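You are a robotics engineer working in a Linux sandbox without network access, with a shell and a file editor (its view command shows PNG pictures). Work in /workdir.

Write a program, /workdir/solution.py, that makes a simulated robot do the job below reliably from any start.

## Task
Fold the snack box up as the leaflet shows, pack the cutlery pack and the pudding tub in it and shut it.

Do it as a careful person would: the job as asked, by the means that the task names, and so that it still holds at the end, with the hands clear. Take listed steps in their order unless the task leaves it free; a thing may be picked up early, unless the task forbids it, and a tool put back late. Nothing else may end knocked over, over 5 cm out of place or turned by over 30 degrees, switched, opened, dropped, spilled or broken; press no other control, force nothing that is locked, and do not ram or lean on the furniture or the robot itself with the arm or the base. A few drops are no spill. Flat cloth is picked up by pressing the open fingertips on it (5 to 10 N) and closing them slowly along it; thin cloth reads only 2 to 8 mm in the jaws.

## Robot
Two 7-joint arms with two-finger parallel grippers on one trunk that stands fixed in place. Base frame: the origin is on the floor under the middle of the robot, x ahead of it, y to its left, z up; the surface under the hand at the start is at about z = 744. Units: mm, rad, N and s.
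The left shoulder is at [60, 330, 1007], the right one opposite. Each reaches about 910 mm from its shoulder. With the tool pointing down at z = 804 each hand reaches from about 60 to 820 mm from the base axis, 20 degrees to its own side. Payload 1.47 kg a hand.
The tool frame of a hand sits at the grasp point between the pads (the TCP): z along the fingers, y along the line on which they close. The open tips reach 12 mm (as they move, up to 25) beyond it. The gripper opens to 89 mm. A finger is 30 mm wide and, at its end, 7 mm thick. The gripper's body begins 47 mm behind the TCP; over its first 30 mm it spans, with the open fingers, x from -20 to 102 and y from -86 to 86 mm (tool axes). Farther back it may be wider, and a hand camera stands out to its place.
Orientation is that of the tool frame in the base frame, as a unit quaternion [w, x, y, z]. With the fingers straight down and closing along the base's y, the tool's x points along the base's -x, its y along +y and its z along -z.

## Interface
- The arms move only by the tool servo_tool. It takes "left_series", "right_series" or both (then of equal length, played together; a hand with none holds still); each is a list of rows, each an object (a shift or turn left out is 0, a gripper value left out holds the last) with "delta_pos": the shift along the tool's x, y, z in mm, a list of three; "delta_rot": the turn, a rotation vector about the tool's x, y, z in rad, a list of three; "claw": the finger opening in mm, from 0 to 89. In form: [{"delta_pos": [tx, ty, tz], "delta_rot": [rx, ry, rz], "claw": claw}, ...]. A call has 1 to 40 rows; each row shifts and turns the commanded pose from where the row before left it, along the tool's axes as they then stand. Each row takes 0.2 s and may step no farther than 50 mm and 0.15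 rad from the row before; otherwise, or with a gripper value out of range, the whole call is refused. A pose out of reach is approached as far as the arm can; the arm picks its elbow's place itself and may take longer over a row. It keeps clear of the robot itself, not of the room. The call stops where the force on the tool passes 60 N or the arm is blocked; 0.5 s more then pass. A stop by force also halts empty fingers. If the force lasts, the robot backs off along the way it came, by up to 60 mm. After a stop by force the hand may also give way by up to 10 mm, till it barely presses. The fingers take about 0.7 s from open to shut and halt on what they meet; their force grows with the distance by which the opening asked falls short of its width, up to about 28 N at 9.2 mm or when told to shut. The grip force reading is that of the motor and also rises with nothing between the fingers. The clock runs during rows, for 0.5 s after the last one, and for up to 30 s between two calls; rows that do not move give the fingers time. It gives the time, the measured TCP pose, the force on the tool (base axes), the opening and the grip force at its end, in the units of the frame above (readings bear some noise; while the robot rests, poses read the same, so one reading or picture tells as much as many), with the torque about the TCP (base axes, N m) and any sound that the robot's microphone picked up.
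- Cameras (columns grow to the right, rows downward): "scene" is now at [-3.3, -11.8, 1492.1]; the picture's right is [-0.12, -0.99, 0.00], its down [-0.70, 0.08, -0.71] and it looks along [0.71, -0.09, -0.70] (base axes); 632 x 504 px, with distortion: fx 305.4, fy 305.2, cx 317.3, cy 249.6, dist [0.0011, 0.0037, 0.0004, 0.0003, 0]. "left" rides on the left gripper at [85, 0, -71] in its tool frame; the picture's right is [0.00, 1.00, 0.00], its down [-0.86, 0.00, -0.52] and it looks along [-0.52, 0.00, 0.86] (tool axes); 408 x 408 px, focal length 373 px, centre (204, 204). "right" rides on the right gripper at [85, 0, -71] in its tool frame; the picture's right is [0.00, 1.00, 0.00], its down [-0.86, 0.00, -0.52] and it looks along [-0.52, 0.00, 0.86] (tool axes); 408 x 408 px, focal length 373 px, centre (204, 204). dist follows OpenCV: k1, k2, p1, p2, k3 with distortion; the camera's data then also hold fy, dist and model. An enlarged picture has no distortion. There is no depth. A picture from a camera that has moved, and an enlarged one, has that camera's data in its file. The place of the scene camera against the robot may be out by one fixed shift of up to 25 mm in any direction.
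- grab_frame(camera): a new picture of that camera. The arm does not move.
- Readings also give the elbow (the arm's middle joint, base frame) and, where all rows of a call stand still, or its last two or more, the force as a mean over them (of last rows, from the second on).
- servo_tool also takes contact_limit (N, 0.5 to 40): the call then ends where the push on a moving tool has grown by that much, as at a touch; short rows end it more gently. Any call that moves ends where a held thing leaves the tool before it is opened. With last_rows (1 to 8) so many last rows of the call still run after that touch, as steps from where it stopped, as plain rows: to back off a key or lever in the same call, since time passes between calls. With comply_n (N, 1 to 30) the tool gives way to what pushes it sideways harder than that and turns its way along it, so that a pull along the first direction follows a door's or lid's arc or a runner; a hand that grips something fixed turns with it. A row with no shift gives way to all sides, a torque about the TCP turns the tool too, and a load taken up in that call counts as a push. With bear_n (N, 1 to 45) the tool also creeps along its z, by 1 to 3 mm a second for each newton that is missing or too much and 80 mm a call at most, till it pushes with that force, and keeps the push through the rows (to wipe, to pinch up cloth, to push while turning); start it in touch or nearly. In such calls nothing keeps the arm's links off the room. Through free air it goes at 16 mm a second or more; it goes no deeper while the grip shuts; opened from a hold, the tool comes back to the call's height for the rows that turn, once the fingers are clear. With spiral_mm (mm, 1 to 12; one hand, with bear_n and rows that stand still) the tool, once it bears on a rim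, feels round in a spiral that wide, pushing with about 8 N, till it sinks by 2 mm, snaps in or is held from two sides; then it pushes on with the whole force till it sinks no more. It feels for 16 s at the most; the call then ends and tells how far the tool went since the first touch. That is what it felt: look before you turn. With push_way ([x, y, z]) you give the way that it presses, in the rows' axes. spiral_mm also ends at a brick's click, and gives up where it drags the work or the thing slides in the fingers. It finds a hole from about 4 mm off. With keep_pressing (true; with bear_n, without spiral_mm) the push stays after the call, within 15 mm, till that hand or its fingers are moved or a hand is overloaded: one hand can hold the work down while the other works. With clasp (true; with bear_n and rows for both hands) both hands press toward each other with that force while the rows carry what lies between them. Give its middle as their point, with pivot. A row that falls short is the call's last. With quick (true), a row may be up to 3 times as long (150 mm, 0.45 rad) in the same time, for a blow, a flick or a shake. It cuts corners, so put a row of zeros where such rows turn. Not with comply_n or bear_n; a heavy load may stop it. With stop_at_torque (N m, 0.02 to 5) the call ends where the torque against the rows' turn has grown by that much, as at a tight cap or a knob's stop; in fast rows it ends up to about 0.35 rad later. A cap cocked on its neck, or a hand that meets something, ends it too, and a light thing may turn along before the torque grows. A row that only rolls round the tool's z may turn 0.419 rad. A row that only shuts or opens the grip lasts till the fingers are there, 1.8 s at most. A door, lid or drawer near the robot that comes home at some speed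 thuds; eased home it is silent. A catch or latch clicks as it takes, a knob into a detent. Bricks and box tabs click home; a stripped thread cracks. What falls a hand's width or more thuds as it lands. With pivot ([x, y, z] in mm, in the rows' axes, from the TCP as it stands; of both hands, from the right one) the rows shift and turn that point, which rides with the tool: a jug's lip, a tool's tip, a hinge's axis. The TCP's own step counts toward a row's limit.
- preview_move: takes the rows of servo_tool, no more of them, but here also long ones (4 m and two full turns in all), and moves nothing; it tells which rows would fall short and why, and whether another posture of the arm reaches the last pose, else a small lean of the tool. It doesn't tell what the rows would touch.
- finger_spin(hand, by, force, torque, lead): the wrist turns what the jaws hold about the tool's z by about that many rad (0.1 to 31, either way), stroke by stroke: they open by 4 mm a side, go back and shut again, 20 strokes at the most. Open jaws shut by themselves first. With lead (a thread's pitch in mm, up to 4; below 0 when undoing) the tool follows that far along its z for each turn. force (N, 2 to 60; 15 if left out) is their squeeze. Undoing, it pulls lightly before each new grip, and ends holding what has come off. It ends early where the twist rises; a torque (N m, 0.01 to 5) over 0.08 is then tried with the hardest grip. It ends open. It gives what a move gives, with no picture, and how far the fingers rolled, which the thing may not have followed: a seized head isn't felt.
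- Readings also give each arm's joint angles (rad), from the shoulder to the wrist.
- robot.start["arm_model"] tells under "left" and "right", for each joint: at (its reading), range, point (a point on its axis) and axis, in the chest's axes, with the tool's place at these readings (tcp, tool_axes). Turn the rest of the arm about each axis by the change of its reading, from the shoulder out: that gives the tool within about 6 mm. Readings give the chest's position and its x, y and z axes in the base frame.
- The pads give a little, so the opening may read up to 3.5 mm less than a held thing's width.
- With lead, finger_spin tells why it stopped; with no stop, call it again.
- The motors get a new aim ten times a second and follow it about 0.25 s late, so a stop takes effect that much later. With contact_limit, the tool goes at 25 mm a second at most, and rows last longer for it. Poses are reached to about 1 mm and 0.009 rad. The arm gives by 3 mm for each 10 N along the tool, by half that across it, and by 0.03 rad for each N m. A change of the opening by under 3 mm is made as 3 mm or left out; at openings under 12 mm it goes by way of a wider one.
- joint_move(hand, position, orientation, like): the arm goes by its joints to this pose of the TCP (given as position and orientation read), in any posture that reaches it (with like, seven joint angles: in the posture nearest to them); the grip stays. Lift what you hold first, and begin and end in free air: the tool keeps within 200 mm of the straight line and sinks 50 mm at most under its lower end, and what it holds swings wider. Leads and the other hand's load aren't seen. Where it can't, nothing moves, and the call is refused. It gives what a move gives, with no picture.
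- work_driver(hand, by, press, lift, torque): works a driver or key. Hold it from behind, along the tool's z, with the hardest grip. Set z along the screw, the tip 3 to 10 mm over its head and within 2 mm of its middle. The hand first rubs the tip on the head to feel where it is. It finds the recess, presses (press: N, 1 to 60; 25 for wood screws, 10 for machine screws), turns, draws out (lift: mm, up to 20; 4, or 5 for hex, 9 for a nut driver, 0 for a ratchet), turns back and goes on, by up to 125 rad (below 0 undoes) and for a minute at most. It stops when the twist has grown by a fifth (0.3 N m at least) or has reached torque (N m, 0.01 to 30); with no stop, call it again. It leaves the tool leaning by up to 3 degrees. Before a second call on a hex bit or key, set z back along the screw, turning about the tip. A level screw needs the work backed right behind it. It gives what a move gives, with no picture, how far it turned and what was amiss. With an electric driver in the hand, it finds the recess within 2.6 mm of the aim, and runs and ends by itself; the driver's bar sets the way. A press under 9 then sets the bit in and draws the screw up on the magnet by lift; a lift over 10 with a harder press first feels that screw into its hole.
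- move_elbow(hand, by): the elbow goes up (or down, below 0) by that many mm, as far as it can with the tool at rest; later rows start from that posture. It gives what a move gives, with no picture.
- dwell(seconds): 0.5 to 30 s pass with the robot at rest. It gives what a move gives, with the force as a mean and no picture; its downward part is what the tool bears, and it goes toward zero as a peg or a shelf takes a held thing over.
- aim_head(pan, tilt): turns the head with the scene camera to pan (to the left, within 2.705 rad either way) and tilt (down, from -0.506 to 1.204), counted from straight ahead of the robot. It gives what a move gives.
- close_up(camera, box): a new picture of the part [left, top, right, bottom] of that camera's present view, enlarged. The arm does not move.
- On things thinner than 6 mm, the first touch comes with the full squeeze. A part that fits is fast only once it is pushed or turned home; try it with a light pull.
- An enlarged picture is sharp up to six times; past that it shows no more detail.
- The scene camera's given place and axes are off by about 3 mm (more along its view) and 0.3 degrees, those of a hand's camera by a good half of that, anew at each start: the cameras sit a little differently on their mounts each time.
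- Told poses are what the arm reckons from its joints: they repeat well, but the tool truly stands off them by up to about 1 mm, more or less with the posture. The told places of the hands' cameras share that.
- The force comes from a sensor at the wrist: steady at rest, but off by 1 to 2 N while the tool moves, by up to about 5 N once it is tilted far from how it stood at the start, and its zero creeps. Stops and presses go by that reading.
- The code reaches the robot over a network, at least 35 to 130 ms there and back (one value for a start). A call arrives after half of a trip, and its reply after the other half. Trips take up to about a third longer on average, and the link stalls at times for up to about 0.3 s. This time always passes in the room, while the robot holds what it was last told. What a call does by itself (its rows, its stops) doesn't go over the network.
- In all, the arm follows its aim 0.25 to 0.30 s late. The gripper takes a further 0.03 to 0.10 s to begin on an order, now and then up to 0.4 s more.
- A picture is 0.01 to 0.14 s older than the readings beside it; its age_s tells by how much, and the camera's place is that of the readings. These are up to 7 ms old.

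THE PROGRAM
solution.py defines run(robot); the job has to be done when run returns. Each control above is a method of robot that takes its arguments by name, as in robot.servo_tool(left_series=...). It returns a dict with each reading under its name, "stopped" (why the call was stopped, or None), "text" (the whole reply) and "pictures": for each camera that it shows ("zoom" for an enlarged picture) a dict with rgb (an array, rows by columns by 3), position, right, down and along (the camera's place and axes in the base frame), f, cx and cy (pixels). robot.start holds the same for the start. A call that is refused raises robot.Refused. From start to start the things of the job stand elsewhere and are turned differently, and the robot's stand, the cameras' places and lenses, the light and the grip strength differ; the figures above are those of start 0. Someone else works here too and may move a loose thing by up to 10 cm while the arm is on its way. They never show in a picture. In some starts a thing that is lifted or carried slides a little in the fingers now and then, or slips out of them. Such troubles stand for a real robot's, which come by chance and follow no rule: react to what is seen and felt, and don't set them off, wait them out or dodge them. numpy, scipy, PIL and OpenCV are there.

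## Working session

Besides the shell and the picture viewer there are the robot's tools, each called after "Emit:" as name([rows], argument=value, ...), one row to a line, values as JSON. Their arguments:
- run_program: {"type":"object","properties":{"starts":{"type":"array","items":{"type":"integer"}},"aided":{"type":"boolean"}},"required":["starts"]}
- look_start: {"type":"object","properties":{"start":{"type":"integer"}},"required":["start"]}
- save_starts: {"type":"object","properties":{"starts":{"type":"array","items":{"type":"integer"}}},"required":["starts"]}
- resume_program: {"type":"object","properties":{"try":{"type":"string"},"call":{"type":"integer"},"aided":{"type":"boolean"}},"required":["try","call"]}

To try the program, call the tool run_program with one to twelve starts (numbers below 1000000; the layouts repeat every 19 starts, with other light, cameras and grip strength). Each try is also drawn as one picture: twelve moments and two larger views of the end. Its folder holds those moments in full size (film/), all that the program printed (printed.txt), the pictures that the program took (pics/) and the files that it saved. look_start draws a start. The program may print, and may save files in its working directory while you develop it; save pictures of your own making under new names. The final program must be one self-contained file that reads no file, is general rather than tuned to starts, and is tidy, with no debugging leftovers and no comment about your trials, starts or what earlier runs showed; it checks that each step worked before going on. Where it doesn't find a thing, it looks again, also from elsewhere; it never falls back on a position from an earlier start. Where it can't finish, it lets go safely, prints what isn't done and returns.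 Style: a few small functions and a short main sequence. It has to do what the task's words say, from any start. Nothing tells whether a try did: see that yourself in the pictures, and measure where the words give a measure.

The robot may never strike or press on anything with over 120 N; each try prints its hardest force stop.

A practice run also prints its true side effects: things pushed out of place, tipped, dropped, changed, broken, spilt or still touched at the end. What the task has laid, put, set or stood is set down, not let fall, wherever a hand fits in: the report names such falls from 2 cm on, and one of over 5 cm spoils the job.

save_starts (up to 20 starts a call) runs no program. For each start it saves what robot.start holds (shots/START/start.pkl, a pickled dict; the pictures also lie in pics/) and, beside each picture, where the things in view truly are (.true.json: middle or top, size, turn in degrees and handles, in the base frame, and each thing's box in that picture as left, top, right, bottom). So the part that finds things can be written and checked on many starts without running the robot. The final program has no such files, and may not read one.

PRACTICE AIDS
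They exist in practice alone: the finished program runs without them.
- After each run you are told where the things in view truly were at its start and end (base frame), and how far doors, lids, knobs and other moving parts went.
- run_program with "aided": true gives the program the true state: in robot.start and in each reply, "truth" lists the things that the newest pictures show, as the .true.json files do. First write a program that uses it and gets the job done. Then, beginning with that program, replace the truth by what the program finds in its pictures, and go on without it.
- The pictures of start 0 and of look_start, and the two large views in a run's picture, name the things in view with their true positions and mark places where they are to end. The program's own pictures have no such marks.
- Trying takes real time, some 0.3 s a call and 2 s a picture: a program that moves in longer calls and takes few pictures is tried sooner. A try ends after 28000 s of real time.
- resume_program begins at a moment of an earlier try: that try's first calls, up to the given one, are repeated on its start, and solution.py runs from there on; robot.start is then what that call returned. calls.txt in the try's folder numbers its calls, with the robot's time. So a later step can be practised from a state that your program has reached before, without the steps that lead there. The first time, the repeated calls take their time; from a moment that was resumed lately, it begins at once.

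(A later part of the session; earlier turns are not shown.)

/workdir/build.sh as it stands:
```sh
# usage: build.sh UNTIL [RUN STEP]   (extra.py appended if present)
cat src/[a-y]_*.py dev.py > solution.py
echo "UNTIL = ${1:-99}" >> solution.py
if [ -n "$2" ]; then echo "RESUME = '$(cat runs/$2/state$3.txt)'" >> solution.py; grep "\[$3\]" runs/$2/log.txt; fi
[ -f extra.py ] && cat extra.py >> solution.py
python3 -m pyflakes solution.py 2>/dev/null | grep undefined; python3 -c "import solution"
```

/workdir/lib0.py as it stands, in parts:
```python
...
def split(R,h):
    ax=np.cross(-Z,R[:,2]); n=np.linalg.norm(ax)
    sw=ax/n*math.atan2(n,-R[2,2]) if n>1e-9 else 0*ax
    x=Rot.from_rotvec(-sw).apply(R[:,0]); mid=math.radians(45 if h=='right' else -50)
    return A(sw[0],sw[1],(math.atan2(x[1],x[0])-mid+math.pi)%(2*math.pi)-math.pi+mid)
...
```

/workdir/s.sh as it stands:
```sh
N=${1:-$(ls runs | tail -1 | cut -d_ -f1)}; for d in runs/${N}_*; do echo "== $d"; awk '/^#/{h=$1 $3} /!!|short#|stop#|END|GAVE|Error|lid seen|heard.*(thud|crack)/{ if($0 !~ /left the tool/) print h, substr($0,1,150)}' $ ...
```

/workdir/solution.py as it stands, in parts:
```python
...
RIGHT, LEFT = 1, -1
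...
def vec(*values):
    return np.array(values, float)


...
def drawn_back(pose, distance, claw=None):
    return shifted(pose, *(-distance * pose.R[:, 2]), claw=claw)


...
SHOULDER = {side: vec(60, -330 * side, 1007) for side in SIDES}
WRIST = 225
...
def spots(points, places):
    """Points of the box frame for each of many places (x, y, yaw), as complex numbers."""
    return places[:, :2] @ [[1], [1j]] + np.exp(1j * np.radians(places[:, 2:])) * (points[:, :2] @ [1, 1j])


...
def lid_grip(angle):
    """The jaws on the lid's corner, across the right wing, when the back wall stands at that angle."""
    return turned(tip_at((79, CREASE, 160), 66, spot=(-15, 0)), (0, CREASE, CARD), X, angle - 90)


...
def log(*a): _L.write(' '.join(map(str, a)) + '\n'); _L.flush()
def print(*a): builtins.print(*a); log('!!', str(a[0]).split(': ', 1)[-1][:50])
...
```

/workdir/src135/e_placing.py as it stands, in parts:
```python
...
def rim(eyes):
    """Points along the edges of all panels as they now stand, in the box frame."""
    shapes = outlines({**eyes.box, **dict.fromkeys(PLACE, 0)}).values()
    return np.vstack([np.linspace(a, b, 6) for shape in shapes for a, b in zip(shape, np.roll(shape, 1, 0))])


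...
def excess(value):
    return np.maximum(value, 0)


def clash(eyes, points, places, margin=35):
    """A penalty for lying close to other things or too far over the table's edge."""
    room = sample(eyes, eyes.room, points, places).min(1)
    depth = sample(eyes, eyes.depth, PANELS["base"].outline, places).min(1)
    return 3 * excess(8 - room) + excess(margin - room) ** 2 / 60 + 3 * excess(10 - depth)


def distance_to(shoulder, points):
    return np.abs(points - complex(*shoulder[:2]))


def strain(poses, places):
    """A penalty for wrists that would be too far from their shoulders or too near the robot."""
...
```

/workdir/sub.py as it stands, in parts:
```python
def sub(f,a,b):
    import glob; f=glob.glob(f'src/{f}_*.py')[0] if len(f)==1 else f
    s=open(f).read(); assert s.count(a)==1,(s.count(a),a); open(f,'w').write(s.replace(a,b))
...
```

```bash
cd /workdir && sed -n '/^def clearance/,$p' src/e_placing.py; sed -n '/^def fold_front_wall/,/^def start_back_wall/p' src/f_tray.py; for d in runs/13[2-5]_* runs/12[5-9]_* runs/130_* runs/145_*; do [ -f $d/log.txt ] && sed -n '/\[6\]/,/\[7\]/p' $d/log.txt | awk -v d=${d#runs/} '/ box /{b=$2" "$3" "$4; for(i=1;i<=NF;i++) if($i ~ /^back=/) k=$i} /short/{s++} /!!/{r++} END{if(b!="" && b+0<470) print b, k, s, r, d}'; done | sort -n
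```

```text
def clearance(eyes):
    """How far each point of the blank's rim now is from other things."""
    return sample(eyes, eyes.room, rim(eyes), place_of(eyes.box)[None])[0]


def excess(value):
    return np.maximum(value, 0)


def clash(eyes, points, places, margin=35):
    """A penalty for lying close to other things or too far over the table's edge."""
    room = sample(eyes, eyes.room, points, places).min(1)
    depth = sample(eyes, eyes.depth, PANELS["base"].outline, places).min(1)
    return 3 * excess(8 - room) + excess(margin - room) ** 2 / 60 + 3 * excess(10 - depth)


def distance_to(shoulder, points):
    return np.abs(points - complex(*shoulder[:2]))


def strain(poses, places):
    """A penalty for wrists that would be too far from their shoulders or too near the robot."""
    cost = 0
    for side, pose in poses:
        u, v, z = drawn_back(pose, WRIST).p
        wrist = spots(vec((side * u, v)), places)[:, 0]
        own, other = distance_to(SHOULDER[side], wrist), distance_to(SHOULDER[-side], wrist)
        reach = np.hypot(own, ROUGH_TABLE_Z + z - SHOULDER[side][2])
        cost += sum(excess(value) ** 2 for value in (reach - 685, 215 - own, 240 - other, 165 - wrist.real)) / 60
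    return cost


def jut(eyes, places):
    """How far the front wall juts out over the table's edge where it is lifted."""
    return -sample(eyes, eyes.depth, vec((-70, -120)), places)[:, 0]


def edge_strain(places):
    return strain(((LEFT, at_front_wall(0, 70, 8, 22)), (RIGHT, BASE_HOLD)), places)


def at_edge(eyes, places):
    """The cost of places for raising the front wall.

    Parts of the blank that touch another thing are moved as little as possible, as it may ride along.
    """
    points, gaps = rim(eyes), clearance(eyes)
    travel = np.abs(spots(points, places) - spots(points, place_of(eyes.box)[None]))
    return (0.02 * np.abs(places[:, 1] + 170) + 0.1 * np.abs(places[:, 2] + 98) + (jut(eyes, places) - 30) ** 2 / 20
            + 0.02 * travel.mean(1) + 0.12 * (travel * (gaps < TOUCH)).max(1)
            + edge_strain(places) + clash(eyes, points[gaps > 30], places))


def in_reach(eyes, places):
    """The cost of places for the folds that are still to come."""
    either_hand = ON_WALL, PINCH, BACK_EAR_PATH[0], front_grip(8), at_side_wall(50, 48)
    poses = [(RIGHT, lid_grip(80)), *itertools.product(SIDES, either_hand)]
    if eyes.box["back"]:
        poses += [(LEFT, berth_of(TUB, TUB_PITCH))]
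    else:
        poses += [(LEFT, BACK_HOLD), (RIGHT, under_wing(9)), (RIGHT, lid_grip(62))]
    depth = sample(eyes, eyes.depth, vec((-100, -CREASE), (100, -CREASE), (-204, 30), (-440, 170)), places).min(1)
    return (0.03 * np.linalg.norm(places[:, :2] - (510, -170), axis=1) + 0.3 * np.abs(places[:, 2] + 98)
            + excess(60 - depth) ** 2 / 60 + strain(poses, places) + clash(eyes, rim(eyes), places, 45))


def route(eyes, goal):
    """Closely spaced places that lead the blank to the goal, bent away from other things like an elastic band."""
    start = place_of(eyes.box)
    places = np.linspace(start, goal, 1 + math.ceil(np.abs((goal - start) / (25, 25, 7)).max()))
    swerves = vec(*itertools.product(range(-20, 21, 2), range(-20, 21, 2), [0]))
    free_rim = rim(eyes)[clearance(eyes) > 30]
    for _, k in itertools.product(range(15), range(1, len(places) - 1)):
        options = (places[k - 1] + places[k + 1]) / 2 + swerves
        places[k] = options[(clash(eyes, free_rim, options, 45) + (swerves ** 2).sum(1) / 12).argmin()]
    travel = np.append(0, np.linalg.norm(np.diff(places, axis=0) * (1, 1, 3), axis=1).cumsum())
    marks = np.linspace(0, travel[-1], 2 + int(travel[-1] / 4))
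    return np.column_stack([np.interp(marks, travel, column) for column in places.T])


def lean_to_reach(distance):
    return math.degrees(math.asin(np.clip((distance - 695) / 235, 0, 0.7)))


def fingertip_track(side, track, z):
    """Base-frame poses of the closed fingers along a track on the table, leaning toward the shoulder.

    Lest card wedge under them, they lean less on a track toward the shoulder, and trail on a near one away from it.
    """
    def pose(point, lean):
        return turned(tip_at(point, lean, spot=(-15 * np.sign(lean), 0)), point, Z, bearing(SHOULDER[side] - point))

    reach = distance_to(SHOULDER[side], np.array(track))
    inward = (reach[0] - reach[-1]) / (1 + abs(track[-1] - track[0]))
    usual = np.interp(inward, (0.2, 0.6), (30, 18))
    leans = np.interp(reach, (400, 600, 690 + 4 * usual, 860), (12, usual, usual, 45))
    if inward < -0.45 and reach.max() < 590:
        leans[:] = -14
    return [pose(vec(point.real, point.imag, z), lean) for point, lean in zip(track, leans)]


def feel_table(arms, eyes):
    """Finds the table's height by touching the blank, then measures the blank again at that height."""
    arms.frame, track = AHEAD, spots(vec((0, 0)), place_of(eyes.box)[None])[0]
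    pose = arms.to_box(RIGHT, *fingertip_track(RIGHT, track, eyes.box["z"] + CARD))
    arms.approach(RIGHT, shifted(pose, z=130), shifted(pose, z=26))
    require(arms.feel_way(RIGHT, shifted(pose, z=-28), step=1.5), "the table was not felt")
    z = eyes.box["z"] + arms.pose(RIGHT).p[2] - pose.p[2]
    arms.move(RIGHT, shifted(pose, z=140))
    arms.take_posture(RIGHT, ASIDE[RIGHT])
    eyes.survey(z)
    calibrate(arms, eyes)


def lag(pair, places):
    """How far the fingertips would have to pull toward the open ends of their notches, where they slip out."""
    moves = np.diff(spots(CENTROID, places)[:, 0]) / np.exp(1j * np.radians(places[1:, 2]))
    lever = np.where(moves.real < 0, *pair[:, 1]) - CENTROID[0, 1]
    twist = 120 * np.radians(np.diff(places[:, 2])) + moves.real * lever / 165
    return sum(excess((moves.imag + side * twist) * notch[2]).sum() for side, notch in zip(SIDES, pair))


def choose_notches(eyes, places):
    """The least cost of pushing the blank through the places, and the notch in its rim for each hand."""
    def cost(side, notch):
        track, depth = spots(notch, places), sample(eyes, eyes.depth, notch, places)
        own, other = distance_to(SHOULDER[side], track), distance_to(SHOULDER[-side], track)
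        return (38 * (notch[0, 2] == 0) + excess(own.max() - 780) ** 2 / 200 + 10 * excess(own.max() - 860)
                + excess(350 - own.min()) + 2 * excess(330 - other.min())
                + 10 * excess(15 - depth[0, 0]) + 3 * excess(10 - depth.min())
                + 4 * excess(40 - sample(eyes, eyes.room, notch, places).min()))

    pairs = [vec(right, left * (-1, 1, 1)) for right, left in itertools.product(NOTCHES, repeat=2)]
    costs = [sum(map(cost, SIDES, pair[:, None])) + 2.5 * lag(pair, places) + 25 * (pair[:, 2].prod() < 0)
             + excess(150 - np.diff(spots(pair, places)).imag.min()) for pair in pairs]
    return min(costs), pairs[np.argmin(costs)]


def next_stop(eyes, goal):
    """The goal, or a place to change notches at if no pair of them serves well all the way."""
    def effort(*stops):
        legs = [np.linspace(a, b, 8) for a, b in zip((start, *stops), stops)]
        return sum(60 + choose_notches(eyes, leg)[0] + clash(eyes, free_rim, leg[-1:], 60)[0] for leg in legs)

    start, free_rim, shifts = place_of(eyes.box), rim(eyes)[clearance(eyes) > 30], range(-80, 81, 40)
    stops = (start + share * (goal - start) + (x, y, 0) for share in (0.1, 0.3, 0.6) for x in shifts for y in shifts)
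    return min([(goal,), *((stop, goal) for stop in stops)], key=lambda way: effort(*way))[0]


def drag(arms, eyes, places):
    """Slides the blank through the places, caged between two fingertips on the table, for as long as it follows."""
    arms.frame, series = AHEAD, {}
    for side, track in zip(SIDES, spots(choose_notches(eyes, places)[1], places).T):
        overrun = track[-1] + vec(4, 7, 10) * np.exp(1j * np.angle(track[-1] - track[-2]))
        poses = fingertip_track(side, np.append(track, overrun), eyes.box["z"])
        arms.take_posture(side, shifted(poses[0], z=140))
        arms.press(side, arms.to_box(side, poses[0]), 11)
        series[side] = [shifted(pose, z=arms.aim[side].p[2] - poses[0].p[2]) for pose in poses]
    for done in range(0, len(series[RIGHT]), 12):
        stopped = arms.play({side: series[side][done:done + 12] for side in SIDES})
        require(not stopped, stopped)
        expected = places[:done + 12][-1]
        eyes.box.update(zip(PLACE, expected))
        if (np.abs(place_of(eyes.look()) - expected) > (28, 28, 11)).any():
            break
    arms.play({side: [shifted(arms.aim[side], z=z) for z in (6, 15, 50, 95, 140)] for side in SIDES})
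    clear_view(arms)
    eyes.look()


def overview(arms, eyes):
    clear_view(arms)
    eyes.look()
    eyes.map_table()


def best_place(eyes, cost):
    places = vec(*itertools.product(range(280, 641, 6), range(-460, 21, 15), range(-120, -69, 5)))
    return places[cost(eyes, places).argmin()]


def slide_to_edge(arms, eyes):
    """Drags the flat blank until its front wall juts out over the table's edge."""
    overview(arms, eyes)
    if clearance(eyes).min() < TOUCH and not eyes.as_found:
        eyes.as_found = place_of(eyes.box), search_table(arms, eyes, TUB)[0]
    goal = best_place(eyes, at_edge)
    for drags in itertools.count():
        here = place_of(eyes.box)[None]
        at_ease = edge_strain(here) < edge_strain(goal[None]) + 5 + 10 * drags ** 2
        if at_ease and 17 < jut(eyes, here) < 70 and (np.abs(goal - here) < (40, 40, 10)).all():
            return get_ready(arms, eyes)
        require(drags < 6, "the blank does not follow the fingers")
        drag(arms, eyes, route(eyes, next_stop(eyes, goal)))


def get_ready(arms, eyes):
    calibrate(arms, eyes)
    arms.frame = box_frame(eyes.box)
    for side in SIDES:
        arms.rest(side)


def calibrate(arms, eyes):
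    """Measures the scene camera's error against a hand camera, whose own error cancels between opposite views."""
    arms.frame, fits = box_frame({**eyes.box, "yaw": -90}), []
    for camera in (180, 0):
        arms.approach(RIGHT, tip_at((115 * cos(camera), 30, 250), camera=camera, claw=89))
        fits.append(eyes.fit(eyes.box, *eyes.hand_evidence(RIGHT)))
    arms.take_posture(RIGHT, ASIDE[RIGHT])
    require(np.abs(place_of(fits[0]) - place_of(fits[1])).max() < 15, "the blank moved while it was measured")
    seen = eyes.fit(eyes.biased(eyes.box, 1), *eyes.scene_evidence(), size=0.03)
    seen.update(zip("xyz", eyes.scene.position + (box_frame(seen)[0] - eyes.scene.position) / seen["size"]))
    eyes.box.update({key: (fits[0][key] + fits[1][key]) / 2 for key in PLACE})
    eyes.bias = {key: seen[key] - eyes.box[key] for key in eyes.bias}
def fold_front_wall(arms, eyes):
    """Lifts the front wall where it juts out over the table's edge, and bends it well past upright."""
    bend = [at_front_wall(*point) for point in (
        (35, 55, 12, 17), (55, 51, 15, 8), (80, 45, 18), (100, 45, 20), (120, 45, 22), (135, 45, 24), (149, 45, 25))]
    if eyes.box["front"] < 30:
        slide_to_edge(arms, eyes)
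        lift = [at_front_wall(*point) for point in (
            (0, 70, 8, 22), (0, 56.5, 8, 22), (10, 56.5, 9, 21), (22, 56, 10, 20))]
    else:
        lift = [shifted(bend[0], v=-22)]
    arms.press(RIGHT, BASE_HOLD, 15)
    arms.approach(LEFT, shifted(lift[0], u=40, z=110), shifted(lift[0], z=40))
    arms.move(LEFT, *lift, *bend, step=6)
    arms.wait(10)
    arms.move(LEFT, *bend[:1:-1], at_front_wall(65, 45, 16), step=8)
    arms.park(LEFT, at_front_wall(70, 110, 12))
    arms.lift_off(RIGHT)
    slip = np.abs(place_of(eyes.box) - place_of(eyes.look("front")))
    require(eyes.box["front"] > 70 and (slip < (14, 14, 7)).all(), "the front wall was not bent far enough")
    eyes.settle(84, "front")


BACK_HOLD = tip_at((135, 92, CARD), out=48, front=-10, spot=(-15, 0))


def start_back_wall(arms, eyes):
352 -402 -105.1 back=86   133_start106
359 -399 -105.0 back=86   125_start87
420 -174 -100.9 back=82 5 1 145_start218
431 -189 -99.6 back=87   125_start85
449 -174 -99.5 back=85   133_start101
462 -190 -95.0 back=86   132_start105
466 -160 -99.4 back=84   132_start96
468 -160 -100.0 back=84   145_start210
```

```bash
cd /workdir && sed -n '/^def tow/,/^def at_front_wall/p;/^def bring_in_reach/,/^$/p' src/f_tray.py | head -75; sed -n '/\[4\]/,/\[5\]/p;/\[7\]/,/\[8\]/p' runs/145_start218/log.txt | cut -c1-140; sed -n '/\[4\]/,/\[5\]/p' runs/133_start106/log.txt | cut -c1-140
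```

```text
def towing_lean(arms):
    """The lean of the grip on the front wall that keeps the wrist far enough from the shoulder."""
    wrist = drawn_back(arms.to_base(RIGHT, front_grip(6)), WRIST).p
    return np.interp(np.linalg.norm((wrist - SHOULDER[RIGHT])[:2]), (175, 235), (-8, 6))


def tow(arms, eyes, goal=None):
    """Slides the blank by its standing front wall to the goal, or to where both hands can work on it best."""
    grips = []
    arms.park(RIGHT)
    take_front_wall(arms, RIGHT, towing_lean(arms))
    for place in route(eyes, best_place(eyes, in_reach) if goal is None else goal)[::-3][::-1]:
        eyes.box.update(zip(PLACE, place))
        arms.frame = box_frame(eyes.box)
        grips.append(arms.to_base(RIGHT, front_grip(towing_lean(arms))))
    arms.move(RIGHT, *(arms.to_box(RIGHT, grip) for grip in grips), step=15, turn=4)
    free_front_wall(arms, RIGHT)
    require(np.abs(place_of(eyes.box) - place_of(eyes.look())).max() < 15, "the blank did not follow the hand")


def return_board(arms, eyes, blank_place, tub_place):
    """Slides the blank back to where it lay, if the board with the tub has ridden along on it."""
    if np.linalg.norm(search_table(arms, eyes, TUB)[0] - tub_place) > 25:
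        tow(arms, eyes, blank_place)
        overview(arms, eyes)
    eyes.as_found = None


def bring_in_reach(arms, eyes):
def bring_in_reach(arms, eyes):
    """Tows the blank to where it is folded, holding the board down if that lies on it."""
    """Tows the blank to where it is folded, holding the board down if that lies on it."""
    overview(arms, eyes)
    overview(arms, eyes)
    pinned = clearance(eyes).min() < TOUCH
    pinned = clearance(eyes).min() < TOUCH
    if pinned and eyes.as_found:
    if pinned and eyes.as_found:
        return_board(arms, eyes, *eyes.as_found)
        return_board(arms, eyes, *eyes.as_found)
    if pinned:
    if pinned:
        hold_board(arms, eyes)
        hold_board(arms, eyes)
    tow(arms, eyes)
    tow(arms, eyes)
    if pinned:
    if pinned:
        arms.lift_off(LEFT)
        arms.lift_off(LEFT)
    clear_view(arms)
    clear_view(arms)
    eyes.look()
    eyes.look()
    get_ready(arms, eyes)
    get_ready(arms, eyes)



def at_front_wall(angle, radius, lean, past=0):
#76 t=144 [4] slide the blank within easy reach
  route to [ 418. -175. -100.] 22 [131. -70.] 0
  box 417 -176 -100.4 err -0.7 -0.5 -0.4 z0.3 Rfe=0/-8 Lfe=0/-8
  box 418 -175 -100.2 err 0.3 0.2 -0.2 z0.3 Rfe=0/-8 Lfe=0/-8
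  bias {'x': 6.6, 'y': 0.0, 'yaw': -0.1, 'z': 9.9}
#101 t=186 [5] break the back crease
#171 t=362 [7] slide the blank in front of the robot
  route to [ 508. -175. -100.] 24 [131. -70.] 0
  box 507 -176 -100.0 err 0.2 0.6 -0.0 z0.3 back=80 Rfe=0/-8 Lfe=0/-8
#181 t=382 [8] turn the left ears in
#80 t=147 [4] slide the blank within easy reach
  box 319 -370 -113.8 err -0.9 0.3 -0.1 z-0.6 Rfe=0/-8 Lfe=0/-8
  route to [ 352. -400. -105.] 14 [131. 131.] 0
  box 352 -401 -105.2 err -0.8 -0.1 -0.2 z-0.6 Rfe=0/-8
  box 352 -401 -105.2 err -0.9 -0.2 -0.1 z-0.6 Rfe=0/-8 Lfe=0/-8
  box 353 -402 -105.1 err -0.7 -0.8 0.1 z-0.6 Rfe=0/-8 Lfe=0/-8
  bias {'x': -2.8, 'y': 7.6, 'yaw': -0.2, 'z': 7.1}
#105 t=195 [5] break the back crease
```

```bash
cd /workdir && sh build.sh; python3 - <<'E'
import glob,re,numpy as np
import solution as S
rows={}
for f in sorted(glob.glob('runs/1[1-4]*/log.txt')):
    t=open(f).read(); m=re.search(r'\[4\].*?\[5\]',t,re.S); k=re.search(r'\[6\].*?\[7\]',t,re.S)
    if not(m and k): continue
    r=re.findall(r'route to \[(.*?)\]',m.group())
    if not r: continue
    p=np.array([list(map(float,r[-1].split()))]); u,v,z=S.drawn_back(S.lid_grip(152),S.WRIST).p
    w=S.spots(S.vec((u,v)),p)[0,0]; own=abs(w-complex(60,-330))
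    if own<260: print(f[5:-8],int(f.split('start')[1][:-8])%19,p[0],round(own),round(w.real),k.group().count('short'),k.group().count('!!'))
E
```

```text
115_start28 9 [ 424. -175. -100.] 171 191 2 1
115_start6 6 [ 442. -175. -100.] 185 209 0 0
118_start39 1 [ 472. -160. -100.] 203 239 0 0
118_start40 2 [ 508. -175. -100.] 242 275 0 0
118_start41 3 [ 502. -205. -100.] 252 269 0 0
118_start42 4 [ 508. -205. -100.] 257 275 0 0
118_start63 6 [ 448. -190. -100.] 199 215 0 0
122_start63 6 [ 448. -190. -100.] 199 215 0 0
122_start67 10 [ 448. -190.  -95.] 230 239 0 0
125_start39 1 [ 472. -160. -100.] 203 239 0 0
125_start78 2 [ 508. -175. -100.] 242 275 0 0
125_start79 3 [ 502. -205. -100.] 252 269 0 0
125_start80 4 [ 490. -205. -100.] 242 257 0 0
125_start85 9 [ 430. -190. -100.] 185 197 0 0
132_start105 10 [ 460. -190.  -95.] 239 251 0 0
132_start96 1 [ 466. -160. -100.] 197 233 0 0
133_start101 6 [ 448. -175. -100.] 190 215 0 0
133_start98 3 [ 496. -205. -100.] 247 263 0 0
145_start210 1 [ 466. -160. -100.] 197 233 0 0
145_start212 3 [ 502. -205. -100.] 252 269 0 0
145_start218 9 [ 418. -175. -100.] 166 185 5 1
145_start42 4 [ 502. -205. -100.] 252 269 0 0
```

```bash
cd /workdir && python3 - <<'E'
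from sub import *
sub('e','''    return (0.03 * np.linalg.norm(places[:, :2] - (510, -170), axis=1) + 0.3 * np.abs(places[:, 2] + 98)
            + excess(60 - depth) ** 2 / 60 + strain(poses, places) + clash(eyes, rim(eyes), places, 45))''',
'''    swung_wrist = spots(drawn_back(lid_grip(152), WRIST).p[None], places)[:, 0]
    return (0.03 * np.linalg.norm(places[:, :2] - (510, -170), axis=1) + 0.3 * np.abs(places[:, 2] + 98)
            + excess(60 - depth) ** 2 / 60 + excess(200 - distance_to(SHOULDER[RIGHT], swung_wrist)) ** 2 / 25
            + strain(poses, places) + clash(eyes, rim(eyes), places, 45))''')
E
sed -n '/^def spots/,/^$/p' src/e_placing.py; sh build.sh && grep -c 'swung_wrist\|def home_in\|0.025' solution.py && python3 -c "
import solution as S, numpy as np
print(S.spots(S.drawn_back(S.lid_grip(152),S.WRIST).p[None],np.array([[418.,-175,-100]]))[:,0])"
```

```text
def spots(points, places):
    """Points of the box frame for each of many places (x, y, yaw), as complex numbers."""
    return places[:, :2] @ [[1], [1j]] + np.exp(1j * np.radians(places[:, 2:])) * (points[:, :2] @ [1, 1j])

4
[185.4166935-439.42022775j]
```

Emit:
run_program(starts=[218,212,42,28,215], aided=true)

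```text
start 218: the program ran to its end; ended at 1047 s after 512 calls; force stops 0; side effects: none; picture: runs/146_start218/film.png
truly, at the start (base frame, mm): snack box middle [439.0, -170.0, 742.0], turned -31.0 degrees; cutlery pack middle [537.0, 278.0, 758.0], turned 154.0 degrees; snack box inside top [441.0, -166.0, 743.0], turned -31.0 degrees; pudding tub middle [401.0, 256.0, 767.0], turned 66.0 degrees; snack box right inner wall middle [609.0, -271.0, 742.0], turned to 0.0 degrees (shut 90.0, open 0.0); snack box right wall top middle [581.0, -254.0, 742.0], turned to -0.0 degrees (shut 90.0, open 0.0); snack box right outer wall middle [553.0, -237.0, 742.0], turned to -0.0 degrees (shut 90.0, open 0.0); snack box right front ear middle [501.0, -309.0, 742.0], turned to -0.0 degrees (shut 90.0, open 0.0); snack box right back ear middle [591.0, -158.0, 742.0], turned to 0.0 degrees (shut 90.0, open 0.0); snack box front wall middle [393.0, -247.0, 742.0], turned to 0.0 degrees (shut 90.0, open 0.0); white kitchen board middle [489.0, 255.0, 745.0], turned 66.0 degrees; snack box back wall middle [485.0, -93.0, 742.0], turned to -0.0 degrees (shut 90.0, open 0.0); snack box right lid wing middle [630.0, -75.0, 742.0], turned to 0.0 degrees (shut 90.0, open 0.0); snack box left lid wing middle [431.0, 44.0, 742.0], turned to 0.0 degrees (shut 90.0, open 0.0); snack box tuck flap middle [574.0, 56.0, 742.0], turned to -0.0 degrees (shut 90.0, open 0.0); snack box lid middle [530.0, -17.0, 742.0], turned to 0.0 degrees (shut 90.0, open 0.0)
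truly, at the end (base frame, mm): snack box middle [514.0, -175.0, 742.0], turned -99.0 degrees; cutlery pack middle [549.0, -180.0, 752.0], turned 84.0 degrees; pudding tub middle [509.0, -175.0, 761.0], turned -50.0 degrees; snack box right wall top middle [499.0, -273.0, 804.0], turned to 89.6 degrees (shut 90.0, open 0.0); snack box left wall top middle [529.0, -78.0, 804.0], turned to 89.0 degrees (shut 90.0, open 0.0); white kitchen board middle [489.0, 255.0, 745.0], turned 66.0 degrees; snack box right outer wall middle [499.0, -275.0, 773.0], turned to 89.6 degrees (shut 90.0, open 0.0); snack box left outer wall middle [529.0, -75.0, 773.0], turned to 89.6 degrees (shut 90.0, open 0.0); snack box right inner wall middle [499.0, -270.0, 774.0], turned to 89.7 degrees (shut 90.0, open 0.0); snack box right lid wing middle [500.0, -265.0, 779.0], turned to 94.7 degrees (shut 90.0, open 0.0); snack box left inner wall middle [529.0, -80.0, 774.0], turned to 90.4 degrees (shut 90.0, open 0.0); snack box left lid wing middle [527.0, -86.0, 779.0], turned to 94.9 degrees (shut 90.0, open 0.0); snack box lid middle [514.0, -175.0, 802.0], turned to 91.0 degrees (shut 90.0, open 0.0); snack box front wall middle [456.0, -166.0, 773.0], turned to 89.4 degrees (shut 90.0, open 0.0); snack box tuck flap middle [458.0, -167.0, 772.0], turned to 88.6 degrees (shut 90.0, open 0.0); snack box back wall middle [571.0, -184.0, 773.0], turned to 91.0 degrees (shut 90.0, open 0.0)
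truly, parts that move: snack box right inner wall turns from 90 (shut) to 0 (open) degrees: 0 at the start, 0 to 106.3 on the way, 89.7 at the end; snack box right wall top turns from 90 (shut) to 0 (open) degrees: -0 at the start, -0 to 103.4 on the way, 89.6 at the end; snack box right outer wall turns from 90 (shut) to 0 (open) degrees: -0 at the start, -0 to 90.5 on the way, 89.6 at the end; snack box right front ear turns from 90 (shut) to 0 (open) degrees: -0 at the start, -23.1 to 157.8 on the way, 89.5 at the end; snack box right back ear turns from 90 (shut) to 0 (open) degrees: 0 at the start, -1.3 to 152.2 on the way, 89.5 at the end; snack box front wall turns from 90 (shut) to 0 (open) degrees: 0 at the start, 0 to 147.5 on the way, 89.4 at the end; snack box back wall turns from 90 (shut) to 0 (open) degrees: -0 at the start, -0 to 93.5 on the way, 91 at the end; snack box right lid wing turns from 90 (shut) to 0 (open) degrees: 0 at the start, 0 to 158.7 on the way, 94.7 at the end

start 212: the program ran to its end; ended at 1048 s after 477 calls; force stops 0; side effects: none; picture: runs/146_start212/film.png
truly, at the start (base frame, mm): snack box middle [547.0, -224.0, 734.0], turned -104.0 degrees; cutlery pack middle [583.0, 107.0, 750.0], turned -34.0 degrees; snack box inside top [551.0, -225.0, 735.0], turned -104.0 degrees; pudding tub middle [720.0, 110.0, 759.0], turned -122.0 degrees; snack box right front ear middle [432.0, -324.0, 734.0], turned to -0.0 degrees (shut 90.0, open 0.0); snack box right outer wall middle [516.0, -352.0, 734.0], turned to -0.0 degrees (shut 90.0, open 0.0); snack box right wall top middle [508.0, -385.0, 734.0], turned to -0.0 degrees (shut 90.0, open 0.0); snack box front wall middle [461.0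, -203.0, 734.0], turned to 0.0 degrees (shut 90.0, open 0.0); snack box right inner wall middle [500.0, -416.0, 734.0], turned to 0.0 degrees (shut 90.0, open 0.0); white kitchen board middle [634.0, 123.0, 737.0], turned -122.0 degrees; snack box left front ear middle [492.0, -82.0, 734.0], turned to -0.0 degrees (shut 90.0, open 0.0); snack box left inner wall middle [595.0, -32.0, 734.0], turned to 0.0 degrees (shut 90.0, open 0.0); snack box left wall top middle [587.0, -64.0, 734.0], turned to 0.0 degrees (shut 90.0, open 0.0); snack box right back ear middle [603.0, -366.0, 734.0], turned to 0.0 degrees (shut 90.0, open 0.0); snack box left outer wall middle [579.0, -96.0, 734.0], turned to -0.0 degrees (shut 90.0, open 0.0); snack box back wall middle [634.0, -245.0, 734.0], turned to -0.0 degrees (shut 90.0, open 0.0)
truly, at the end (base frame, mm): snack box middle [508.0, -206.0, 734.0], turned -98.0 degrees; cutlery pack middle [542.0, -209.0, 744.0], turned -97.0 degrees; pudding tub middle [489.0, -202.0, 753.0], turned -109.0 degrees; white kitchen board middle [634.0, 123.0, 737.0], turned -122.0 degrees; snack box right wall top middle [495.0, -304.0, 797.0], turned to 88.8 degrees (shut 90.0, open 0.0); snack box left wall top middle [522.0, -108.0, 797.0], turned to 88.7 degrees (shut 90.0, open 0.0); snack box right outer wall middle [495.0, -306.0, 766.0], turned to 89.6 degrees (shut 90.0, open 0.0); snack box left outer wall middle [522.0, -106.0, 766.0], turned to 89.6 degrees (shut 90.0, open 0.0); snack box right inner wall middle [495.0, -301.0, 766.0], turned to 90.5 degrees (shut 90.0, open 0.0); snack box right lid wing middle [495.0, -295.0, 771.0], turned to 95.3 degrees (shut 90.0, open 0.0); snack box left inner wall middle [522.0, -111.0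, 766.0], turned to 90.7 degrees (shut 90.0, open 0.0); snack box left lid wing middle [520.0, -116.0, 771.0], turned to 94.2 degrees (shut 90.0, open 0.0); snack box lid middle [509.0, -206.0, 795.0], turned to 91.0 degrees (shut 90.0, open 0.0); snack box front wall middle [450.0, -198.0, 765.0], turned to 89.4 degrees (shut 90.0, open 0.0); snack box tuck flap middle [452.0, -198.0, 764.0], turned to 88.6 degrees (shut 90.0, open 0.0); snack box back wall middle [566.0, -214.0, 766.0], turned to 91.0 degrees (shut 90.0, open 0.0)
truly, parts that move: snack box right front ear turns from 90 (shut) to 0 (open) degrees: -0 at the start, -12.3 to 155.8 on the way, 89.5 at the end; snack box right outer wall turns from 90 (shut) to 0 (open) degrees: -0 at the start, -0 to 90.5 on the way, 89.6 at the end; snack box right wall top turns from 90 (shut) to 0 (open) degrees: -0 at the start, -0 to 103.5 on the way, 88.8 at the end; snack box front wall turns from 90 (shut) to 0 (open) degrees: 0 at the start, 0 to 144 on the way, 89.4 at the end; snack box right inner wall turns from 90 (shut) to 0 (open) degrees: 0 at the start, 0 to 106.1 on the way, 90.5 at the end; snack box left front ear turns from 90 (shut) to 0 (open) degrees: -0 at the start, -12.3 to 160.5 on the way, 89.5 at the end; snack box left inner wall turns from 90 (shut) to 0 (open) degrees: 0 at the start, -0.2 to 106.9 on the way, 90.7 at the end; snack box left wall top turns from 90 (shut) to 0 (open) degrees: 0 at the start, -0.3 to 103.1 on the way, 88.7 at the end

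start 42: the program ran to its end; ended at 1111 s after 533 calls; force stops 0; side effects: none; picture: runs/146_start42/film.png
truly, at the start (base frame, mm): snack box middle [521.0, -176.0, 735.0], turned -95.0 degrees; cutlery pack middle [557.0, 112.0, 750.0], turned -25.0 degrees; snack box inside top [525.0, -177.0, 736.0], turned -95.0 degrees; pudding tub middle [692.0, 136.0, 760.0], turned -113.0 degrees; snack box right wall top middle [505.0, -341.0, 735.0], turned to 0.0 degrees (shut 90.0, open 0.0); snack box right outer wall middle [508.0, -308.0, 735.0], turned to -0.0 degrees (shut 90.0, open 0.0); snack box right inner wall middle [502.0, -373.0, 735.0], turned to 0.0 degrees (shut 90.0, open 0.0); snack box right back ear middle [596.0, -308.0, 735.0], turned to 0.0 degrees (shut 90.0, open 0.0); snack box right front ear middle [421.0, -292.0, 735.0], turned to -0.0 degrees (shut 90.0, open 0.0); white kitchen board middle [605.0, 135.0, 738.0], turned -113.0 degrees; snack box left inner wall middle [539.0, 21.0, 735.0], turned to 0.0 degrees (shut 90.0, open 0.0); snack box right lid wing middle [688.0, -309.0, 735.0], turned to 0.0 degrees (shut 90.0, open 0.0); snack box back wall middle [610.0, -185.0, 735.0], turned to -0.0 degrees (shut 90.0, open 0.0); snack box left wall top middle [536.0, -12.0, 735.0], turned to 0.0 degrees (shut 90.0, open 0.0); snack box left front ear middle [445.0, -44.0, 735.0], turned to -0.0 degrees (shut 90.0, open 0.0); snack box front wall middle [432.0, -168.0, 735.0], turned to 0.0 degrees (shut 90.0, open 0.0)
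truly, at the end (base frame, mm): snack box middle [500.0, -203.0, 735.0], turned -96.0 degrees; cutlery pack middle [534.0, -207.0, 744.0], turned -94.0 degrees; pudding tub middle [480.0, -201.0, 754.0], turned -106.0 degrees; white kitchen board middle [605.0, 135.0, 738.0], turned -113.0 degrees; snack box left wall top middle [510.0, -105.0, 797.0], turned to 88.4 degrees (shut 90.0, open 0.0); snack box right wall top middle [490.0, -302.0, 797.0], turned to 88.5 degrees (shut 90.0, open 0.0); snack box left outer wall middle [510.0, -103.0, 766.0], turned to 89.6 degrees (shut 90.0, open 0.0); snack box right outer wall middle [490.0, -304.0, 766.0], turned to 89.6 degrees (shut 90.0, open 0.0); snack box left inner wall middle [509.0, -108.0, 767.0], turned to 90.9 degrees (shut 90.0, open 0.0); snack box left lid wing middle [508.0, -113.0, 772.0], turned to 95.5 degrees (shut 90.0, open 0.0); snack box right inner wall middle [490.0, -299.0, 767.0], turned to 90.8 degrees (shut 90.0, open 0.0); snack box right lid wing middle [490.0, -293.0, 772.0], turned to 95.8 degrees (shut 90.0, open 0.0); snack box lid middle [500.0, -203.0, 795.0], turned to 91.0 degrees (shut 90.0, open 0.0); snack box front wall middle [441.0, -197.0, 766.0], turned to 89.4 degrees (shut 90.0, open 0.0); snack box tuck flap middle [443.0, -198.0, 765.0], turned to 88.6 degrees (shut 90.0, open 0.0); snack box back wall middle [558.0, -209.0, 766.0], turned to 91.0 degrees (shut 90.0, open 0.0)
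truly, parts that move: snack box right wall top turns from 90 (shut) to 0 (open) degrees: 0 at the start, 0 to 103.5 on the way, 88.5 at the end; snack box right outer wall turns from 90 (shut) to 0 (open) degrees: -0 at the start, -0 to 90.6 on the way, 89.6 at the end; snack box right inner wall turns from 90 (shut) to 0 (open) degrees: 0 at the start, 0 to 106.9 on the way, 90.8 at the end; snack box right back ear turns from 90 (shut) to 0 (open) degrees: 0 at the start, -1.2 to 154.7 on the way, 89.6 at the end; snack box right front ear turns from 90 (shut) to 0 (open) degrees: -0 at the start, -0 to 159.4 on the way, 89.8 at the end; snack box left inner wall turns from 90 (shut) to 0 (open) degrees: 0 at the start, -0.2 to 107.2 on the way, 90.9 at the end; snack box right lid wing turns from 90 (shut) to 0 (open) degrees: 0 at the start, -1 to 160.7 on the way, 95.8 at the end; snack box back wall turns from 90 (shut) to 0 (open) degrees: -0 at the start, -0 to 94 on the way, 91 at the end
Trying to pack the cutlery pack: the cutlery pack has gone from under the hand.

start 28: the program ran to its end; ended at 1070 s after 511 calls; force stops 0; side effects: none; picture: runs/146_start28/film.png
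truly, at the start (base frame, mm): snack box middle [439.0, -170.0, 742.0], turned -31.0 degrees; cutlery pack middle [537.0, 278.0, 758.0], turned 154.0 degrees; snack box inside top [441.0, -166.0, 743.0], turned -31.0 degrees; pudding tub middle [401.0, 256.0, 767.0], turned 66.0 degrees; snack box left lid wing middle [431.0, 44.0, 742.0], turned to 0.0 degrees (shut 90.0, open 0.0); white kitchen board middle [489.0, 255.0, 745.0], turned 66.0 degrees; snack box tuck flap middle [574.0, 56.0, 742.0], turned to -0.0 degrees (shut 90.0, open 0.0); snack box lid middle [530.0, -17.0, 742.0], turned to 0.0 degrees (shut 90.0, open 0.0); snack box left back ear middle [377.0, -31.0, 742.0], turned to 0.0 degrees (shut 90.0, open 0.0); snack box left outer wall middle [326.0, -102.0, 742.0], turned to -0.0 degrees (shut 90.0, open 0.0); snack box left wall top middle [297.0, -85.0, 742.0], turned to -0.0 degrees (shut 90.0, open 0.0); snack box left front ear middle [287.0, -182.0, 742.0], turned to -0.0 degrees (shut 90.0, open 0.0); snack box back wall middle [485.0, -93.0, 742.0], turned to -0.0 degrees (shut 90.0, open 0.0); snack box left inner wall middle [269.0, -69.0, 742.0], turned to -0.0 degrees (shut 90.0, open 0.0); snack box front wall middle [393.0, -247.0, 742.0], turned to 0.0 degrees (shut 90.0, open 0.0); snack box right lid wing middle [630.0, -75.0, 742.0], turned to 0.0 degrees (shut 90.0, open 0.0)
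truly, at the end (base frame, mm): snack box middle [515.0, -175.0, 742.0], turned -100.0 degrees; cutlery pack middle [552.0, -183.0, 752.0], turned 81.0 degrees; pudding tub middle [511.0, -174.0, 761.0], turned -51.0 degrees; snack box right wall top middle [497.0, -272.0, 804.0], turned to 88.6 degrees (shut 90.0, open 0.0); snack box left wall top middle [532.0, -78.0, 804.0], turned to 88.8 degrees (shut 90.0, open 0.0); white kitchen board middle [489.0, 255.0, 745.0], turned 66.0 degrees; snack box right outer wall middle [497.0, -274.0, 773.0], turned to 89.6 degrees (shut 90.0, open 0.0); snack box left outer wall middle [532.0, -75.0, 773.0], turned to 89.6 degrees (shut 90.0, open 0.0); snack box right inner wall middle [498.0, -269.0, 774.0], turned to 90.7 degrees (shut 90.0, open 0.0); snack box right lid wing middle [498.0, -264.0, 779.0], turned to 95.2 degrees (shut 90.0, open 0.0); snack box left inner wall middle [531.0, -80.0, 774.0], turned to 90.6 degrees (shut 90.0, open 0.0); snack box left lid wing middle [530.0, -86.0, 779.0], turned to 95.5 degrees (shut 90.0, open 0.0); snack box lid middle [515.0, -175.0, 802.0], turned to 91.1 degrees (shut 90.0, open 0.0); snack box front wall middle [457.0, -164.0, 773.0], turned to 89.4 degrees (shut 90.0, open 0.0); snack box tuck flap middle [459.0, -165.0, 772.0], turned to 88.5 degrees (shut 90.0, open 0.0); snack box back wall middle [572.0, -185.0, 773.0], turned to 90.9 degrees (shut 90.0, open 0.0)
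truly, parts that move: snack box left lid wing turns from 90 (shut) to 0 (open) degrees: 0 at the start, 0 to 160.1 on the way, 95.5 at the end; snack box tuck flap turns from 90 (shut) to 0 (open) degrees: -0 at the start, -2.2 to 116.7 on the way, 88.5 at the end; snack box lid turns from 90 (shut) to 0 (open) degrees: 0 at the start, -2.6 to 91.1 on the way, 91.1 at the end; snack box left back ear turns from 90 (shut) to 0 (open) degrees: 0 at the start, -10.5 to 153.5 on the way, 89.5 at the end; snack box left outer wall turns from 90 (shut) to 0 (open) degrees: -0 at the start, -2 to 90.5 on the way, 89.6 at the end; snack box left wall top turns from 90 (shut) to 0 (open) degrees: -0 at the start, -0.4 to 103.6 on the way, 88.8 at the end; snack box left front ear turns from 90 (shut) to 0 (open) degrees: -0 at the start, -23.1 to 159.9 on the way, 89.5 at the end; snack box back wall turns from 90 (shut) to 0 (open) degrees: -0 at the start, -0 to 92.7 on the way, 90.9 at the end

start 215: the program ran to its end; ended at 1129 s after 596 calls; force stops 0; side effects: none; picture: runs/146_start215/film.png
truly, at the start (base frame, mm): snack box middle [428.0, -80.0, 743.0], turned -77.0 degrees; cutlery pack middle [473.0, 196.0, 760.0], turned 89.0 degrees; snack box inside top [432.0, -79.0, 744.0], turned -77.0 degrees; pudding tub middle [396.0, 310.0, 768.0], turned 1.0 degrees; white kitchen board middle [432.0, 230.0, 747.0], turned 1.0 degrees; snack box front wall middle [341.0, -100.0, 743.0], turned to -0.0 degrees (shut 90.0, open 0.0); snack box left inner wall middle [385.0, 113.0, 743.0], turned to -0.0 degrees (shut 90.0, open 0.0); snack box right front ear middle [370.0, -221.0, 743.0], turned to -0.0 degrees (shut 90.0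, open 0.0); snack box left front ear middle [315.0, 22.0, 743.0], turned to -0.0 degrees (shut 90.0, open 0.0); snack box left wall top middle [392.0, 81.0, 743.0], turned to -0.0 degrees (shut 90.0, open 0.0); snack box back wall middle [516.0, -61.0, 743.0], turned to 0.0 degrees (shut 90.0, open 0.0); snack box right outer wall middle [457.0, -209.0, 743.0], turned to 0.0 degrees (shut 90.0, open 0.0); snack box left outer wall middle [399.0, 48.0, 743.0], turned to 0.0 degrees (shut 90.0, open 0.0); snack box left back ear middle [487.0, 60.0, 743.0], turned to 0.0 degrees (shut 90.0, open 0.0); snack box right wall top middle [465.0, -242.0, 743.0], turned to -0.0 degrees (shut 90.0, open 0.0); snack box right back ear middle [541.0, -182.0, 743.0], turned to 0.0 degrees (shut 90.0, open 0.0)
truly, at the end (base frame, mm): snack box middle [519.0, -173.0, 743.0], turned -98.0 degrees; cutlery pack middle [555.0, -178.0, 752.0], turned 85.0 degrees; pudding tub middle [510.0, -172.0, 762.0], turned -109.0 degrees; snack box right wall top middle [506.0, -270.0, 805.0], turned to 88.5 degrees (shut 90.0, open 0.0); snack box left wall top middle [532.0, -75.0, 805.0], turned to 88.4 degrees (shut 90.0, open 0.0); white kitchen board middle [417.0, 231.0, 746.0], turned 14.0 degrees; snack box right outer wall middle [505.0, -273.0, 774.0], turned to 89.6 degrees (shut 90.0, open 0.0); snack box left outer wall middle [533.0, -73.0, 774.0], turned to 89.6 degrees (shut 90.0, open 0.0); snack box right inner wall middle [506.0, -268.0, 774.0], turned to 90.8 degrees (shut 90.0, open 0.0); snack box left inner wall middle [532.0, -78.0, 774.0], turned to 90.9 degrees (shut 90.0, open 0.0); snack box right lid wing middle [506.0, -262.0, 779.0], turned to 95.3 degrees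 (shut 90.0, open 0.0); snack box left lid wing middle [531.0, -83.0, 779.0], turned to 95.3 degrees (shut 90.0, open 0.0); snack box lid middle [519.0, -173.0, 803.0], turned to 90.8 degrees (shut 90.0, open 0.0); snack box front wall middle [461.0, -165.0, 773.0], turned to 89.3 degrees (shut 90.0, open 0.0); snack box tuck flap middle [463.0, -165.0, 773.0], turned to 88.8 degrees (shut 90.0, open 0.0); leaflet middle [837.0, 23.0, 874.0], turned -78.0 degrees
truly, parts that move: snack box front wall turns from 90 (shut) to 0 (open) degrees: -0 at the start, -0 to 146.2 on the way, 89.3 at the end; snack box left inner wall turns from 90 (shut) to 0 (open) degrees: -0 at the start, -0.3 to 106.9 on the way, 90.9 at the end; snack box right front ear turns from 90 (shut) to 0 (open) degrees: -0 at the start, -19.4 to 159.6 on the way, 89.9 at the end; snack box left front ear turns from 90 (shut) to 0 (open) degrees: -0 at the start, -19.4 to 160.5 on the way, 89.9 at the end; snack box left wall top turns from 90 (shut) to 0 (open) degrees: -0 at the start, -0.4 to 103.4 on the way, 88.4 at the end; snack box back wall turns from 90 (shut) to 0 (open) degrees: 0 at the start, 0 to 93.1 on the way, 91.1 at the end; snack box right outer wall turns from 90 (shut) to 0 (open) degrees: 0 at the start, 0 to 90.6 on the way, 89.6 at the end; snack box left outer wall turns from 90 (shut) to 0 (open) degrees: 0 at the start, 0 to 90.5 on the way, 89.6 at the end
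```

```bash
cd /workdir; sh s.sh | grep -v 'lid seen'; for d in runs/146_*; do echo "== $d"; grep 'route\|down \|grip \|squeeze\|in box \[\|  back ' $d/log.txt | tr '\n' ';' | tr -s ' '; echo; done
```

```text
== runs/146_start212
#431[18] END #477 t=1048 feel_table+4=74 feel_table+5=74 feel_table+7=74
== runs/146_start215
#552[18] END #596 t=1129 search_table+5=71 hold_board+6=77 drag+6=82
== runs/146_start218
#465[18] END #512 t=1047 calibrate+4=90 calibrate+6=90 clear_view+2=90
== runs/146_start28
#467[18] END #511 t=1070 feel_table+4=90 feel_table+5=90 feel_table+7=90
== runs/146_start42
#275[12] !! the cutlery pack has gone from under the hand.
#490[18] END #533 t=1111 fold_wing+9=127 feel_table+4=143 feel_table+5=143
== runs/146_start212
 route to [ 460. -190. -100.] 25 [70. 70.] 0; route to [ 502. -205. -100.] 13 [131. -70.] 0; route to [ 502. -205. -100.] 2 [70. 70.] 0; back 86.6 86.6; down 170 [-0.1 1.2] 2; down 48 [0.4 1.4] 0; grip 31.52>31.7 in 20 [1.7] Fz -0.70; squeeze 1.83 Fz -1.00 at [ 1. -0. -22.]; in box [ -0. -13.] [ -0. -12. 10.] 0; in box [-1. 35.] [-0. 36. 10.] 2; down 170 [0.4 0.8] 6; down 48 [1.2 0.9] 1; grip 54.02>54.1 in 21 [1.8 1.1] Fz -1.60; squeeze 0.30 Fz -2.80 at [ 1. 9. -27.]; in box [ -1. -21.] [ 0. -18. 19.] -10;
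== runs/146_start215
 route to [ 358. -100. -85.] 21 [ 70. 131.] 13; route to [ 358. -100. -85.] 17 [131. 131.] 8; route to [ 454. -190. -100.] 41 [131. -70.] 9; route to [ 520. -175. -100.] 18 [131. -70.] 0; back 86.0 85.5; back 87.3 85.8; down 170 [-0.6 1.7] 3; down 48 [0. 0.6] 1; grip 31.40>31.7 in 18 [1.2] Fz -0.30; squeeze 1.17 Fz -0.40 at [ 3. 0. -22.]; in box [ 2. -13.] [ 2. -11. 10.] 0; in box [ 2. 35.] [ 1. 36. 10.] 2; down 170 [ 0.4 -0.7] 3; down 48 [-0.4 0.3] 1; grip 54.40>54.4 in 13 [1.2 1.3] Fz 0.00; squeeze 1.17 Fz -1.40 at [ 1. 14. -20.]; in box [ 1. -14.] [ 2. -10. 20.] -12;
== runs/146_start218
 route to [ 340. -175. -90.] 52 [ 70. 131.] 0; route to [ 424. -190. -95.] 22 [131. -70.] 0; route to [ 508. -175. -100.] 23 [131. -70.] 0; back 86.8 86.5; down 170 [-0.7 -1.6] 1; down 48 [-1.2 -0.8] 1; grip 31.60>32.0 in 17 [1.2] Fz 0.30; squeeze 1.47 Fz -0.10 at [ -0. 1. -22.]; in box [ 1. -11.] [ -1. -11. 10.] 0; in box [ 0. 36.] [-1. 36. 10.] 3; down 170 [ 1.9 -1.6] 3; down 48 [ 1.2 -1.9] 1; grip 54.67>54.8 in 19 [1.5 0.3 1.1] Fz 0.60; squeeze 0.50 Fz -0.70 at [ 0. 8. -14.]; in box [ 1. -8.] [ 0. -5. 19.] 49;
== runs/146_start28
 route to [ 340. -175. -90.] 52 [ 70. 131.] 0; route to [ 424. -175. -95.] 22 [131. -70.] 0; route to [ 508. -175. -100.] 22 [131. -70.] 0; back 85.6 85.6; back 87.1 86.0; down 170 [-2.3 -0.9] 5; down 48 [-1.8 -1. ] 0; grip 31.52>31.6 in 23 [0.9 1.5] Fz -0.10; squeeze 1.47 Fz 0.00 at [ 2. 1. -21.]; in box [ 2. -11.] [ 1. -10. 10.] 0; in box [ 3. 35.] [ 2. 35. 10.] 2; down 170 [ 1.5 -1.3] 4; down 48 [ 0.7 -0.5] 1; grip 55.12>55.2 in 12 [1.5 1.1] Fz 0.30; squeeze 0.87 Fz -1.00 at [ -0. 9. -14.]; in box [ 1. -8.] [-0. -5. 19.] 49;
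== runs/146_start42
 route to [ 448. -160. -105.] 21 [70. 70.] 0; route to [ 508. -205. -100.] 21 [131. -70.] 0; route to [ 502. -205. -100.] 2 [70. 70.] 0; back 85.8 86.4; back 87.1 86.8; down 170 [-0.8 2.3] 4; down 48 None None; down 170 None None; down 170 [-1. 1.8] 4; down 48 [-0.2 1.4] 1; grip 31.52>31.5 in 20 [1.6] Fz -0.50; squeeze 1.13 Fz -0.90 at [ 1. 0. -22.]; in box [ 2. -16.] [ 2. -11. 10.] 0; in box [ 1. 32.] [ 1. 36. 10.] 2; down 170 [0.5 0.7] 8; down 48 [1.3 0.8] 1; grip 54.25>54.4 in 44 [0.8 0.3 1. 0.5 1.1] Fz -0.60; squeeze 0.23 Fz -1.50 at [ 1. 12. -30.]; in box [ 0. -22.] [ 1. -17. 20.] -11;
```

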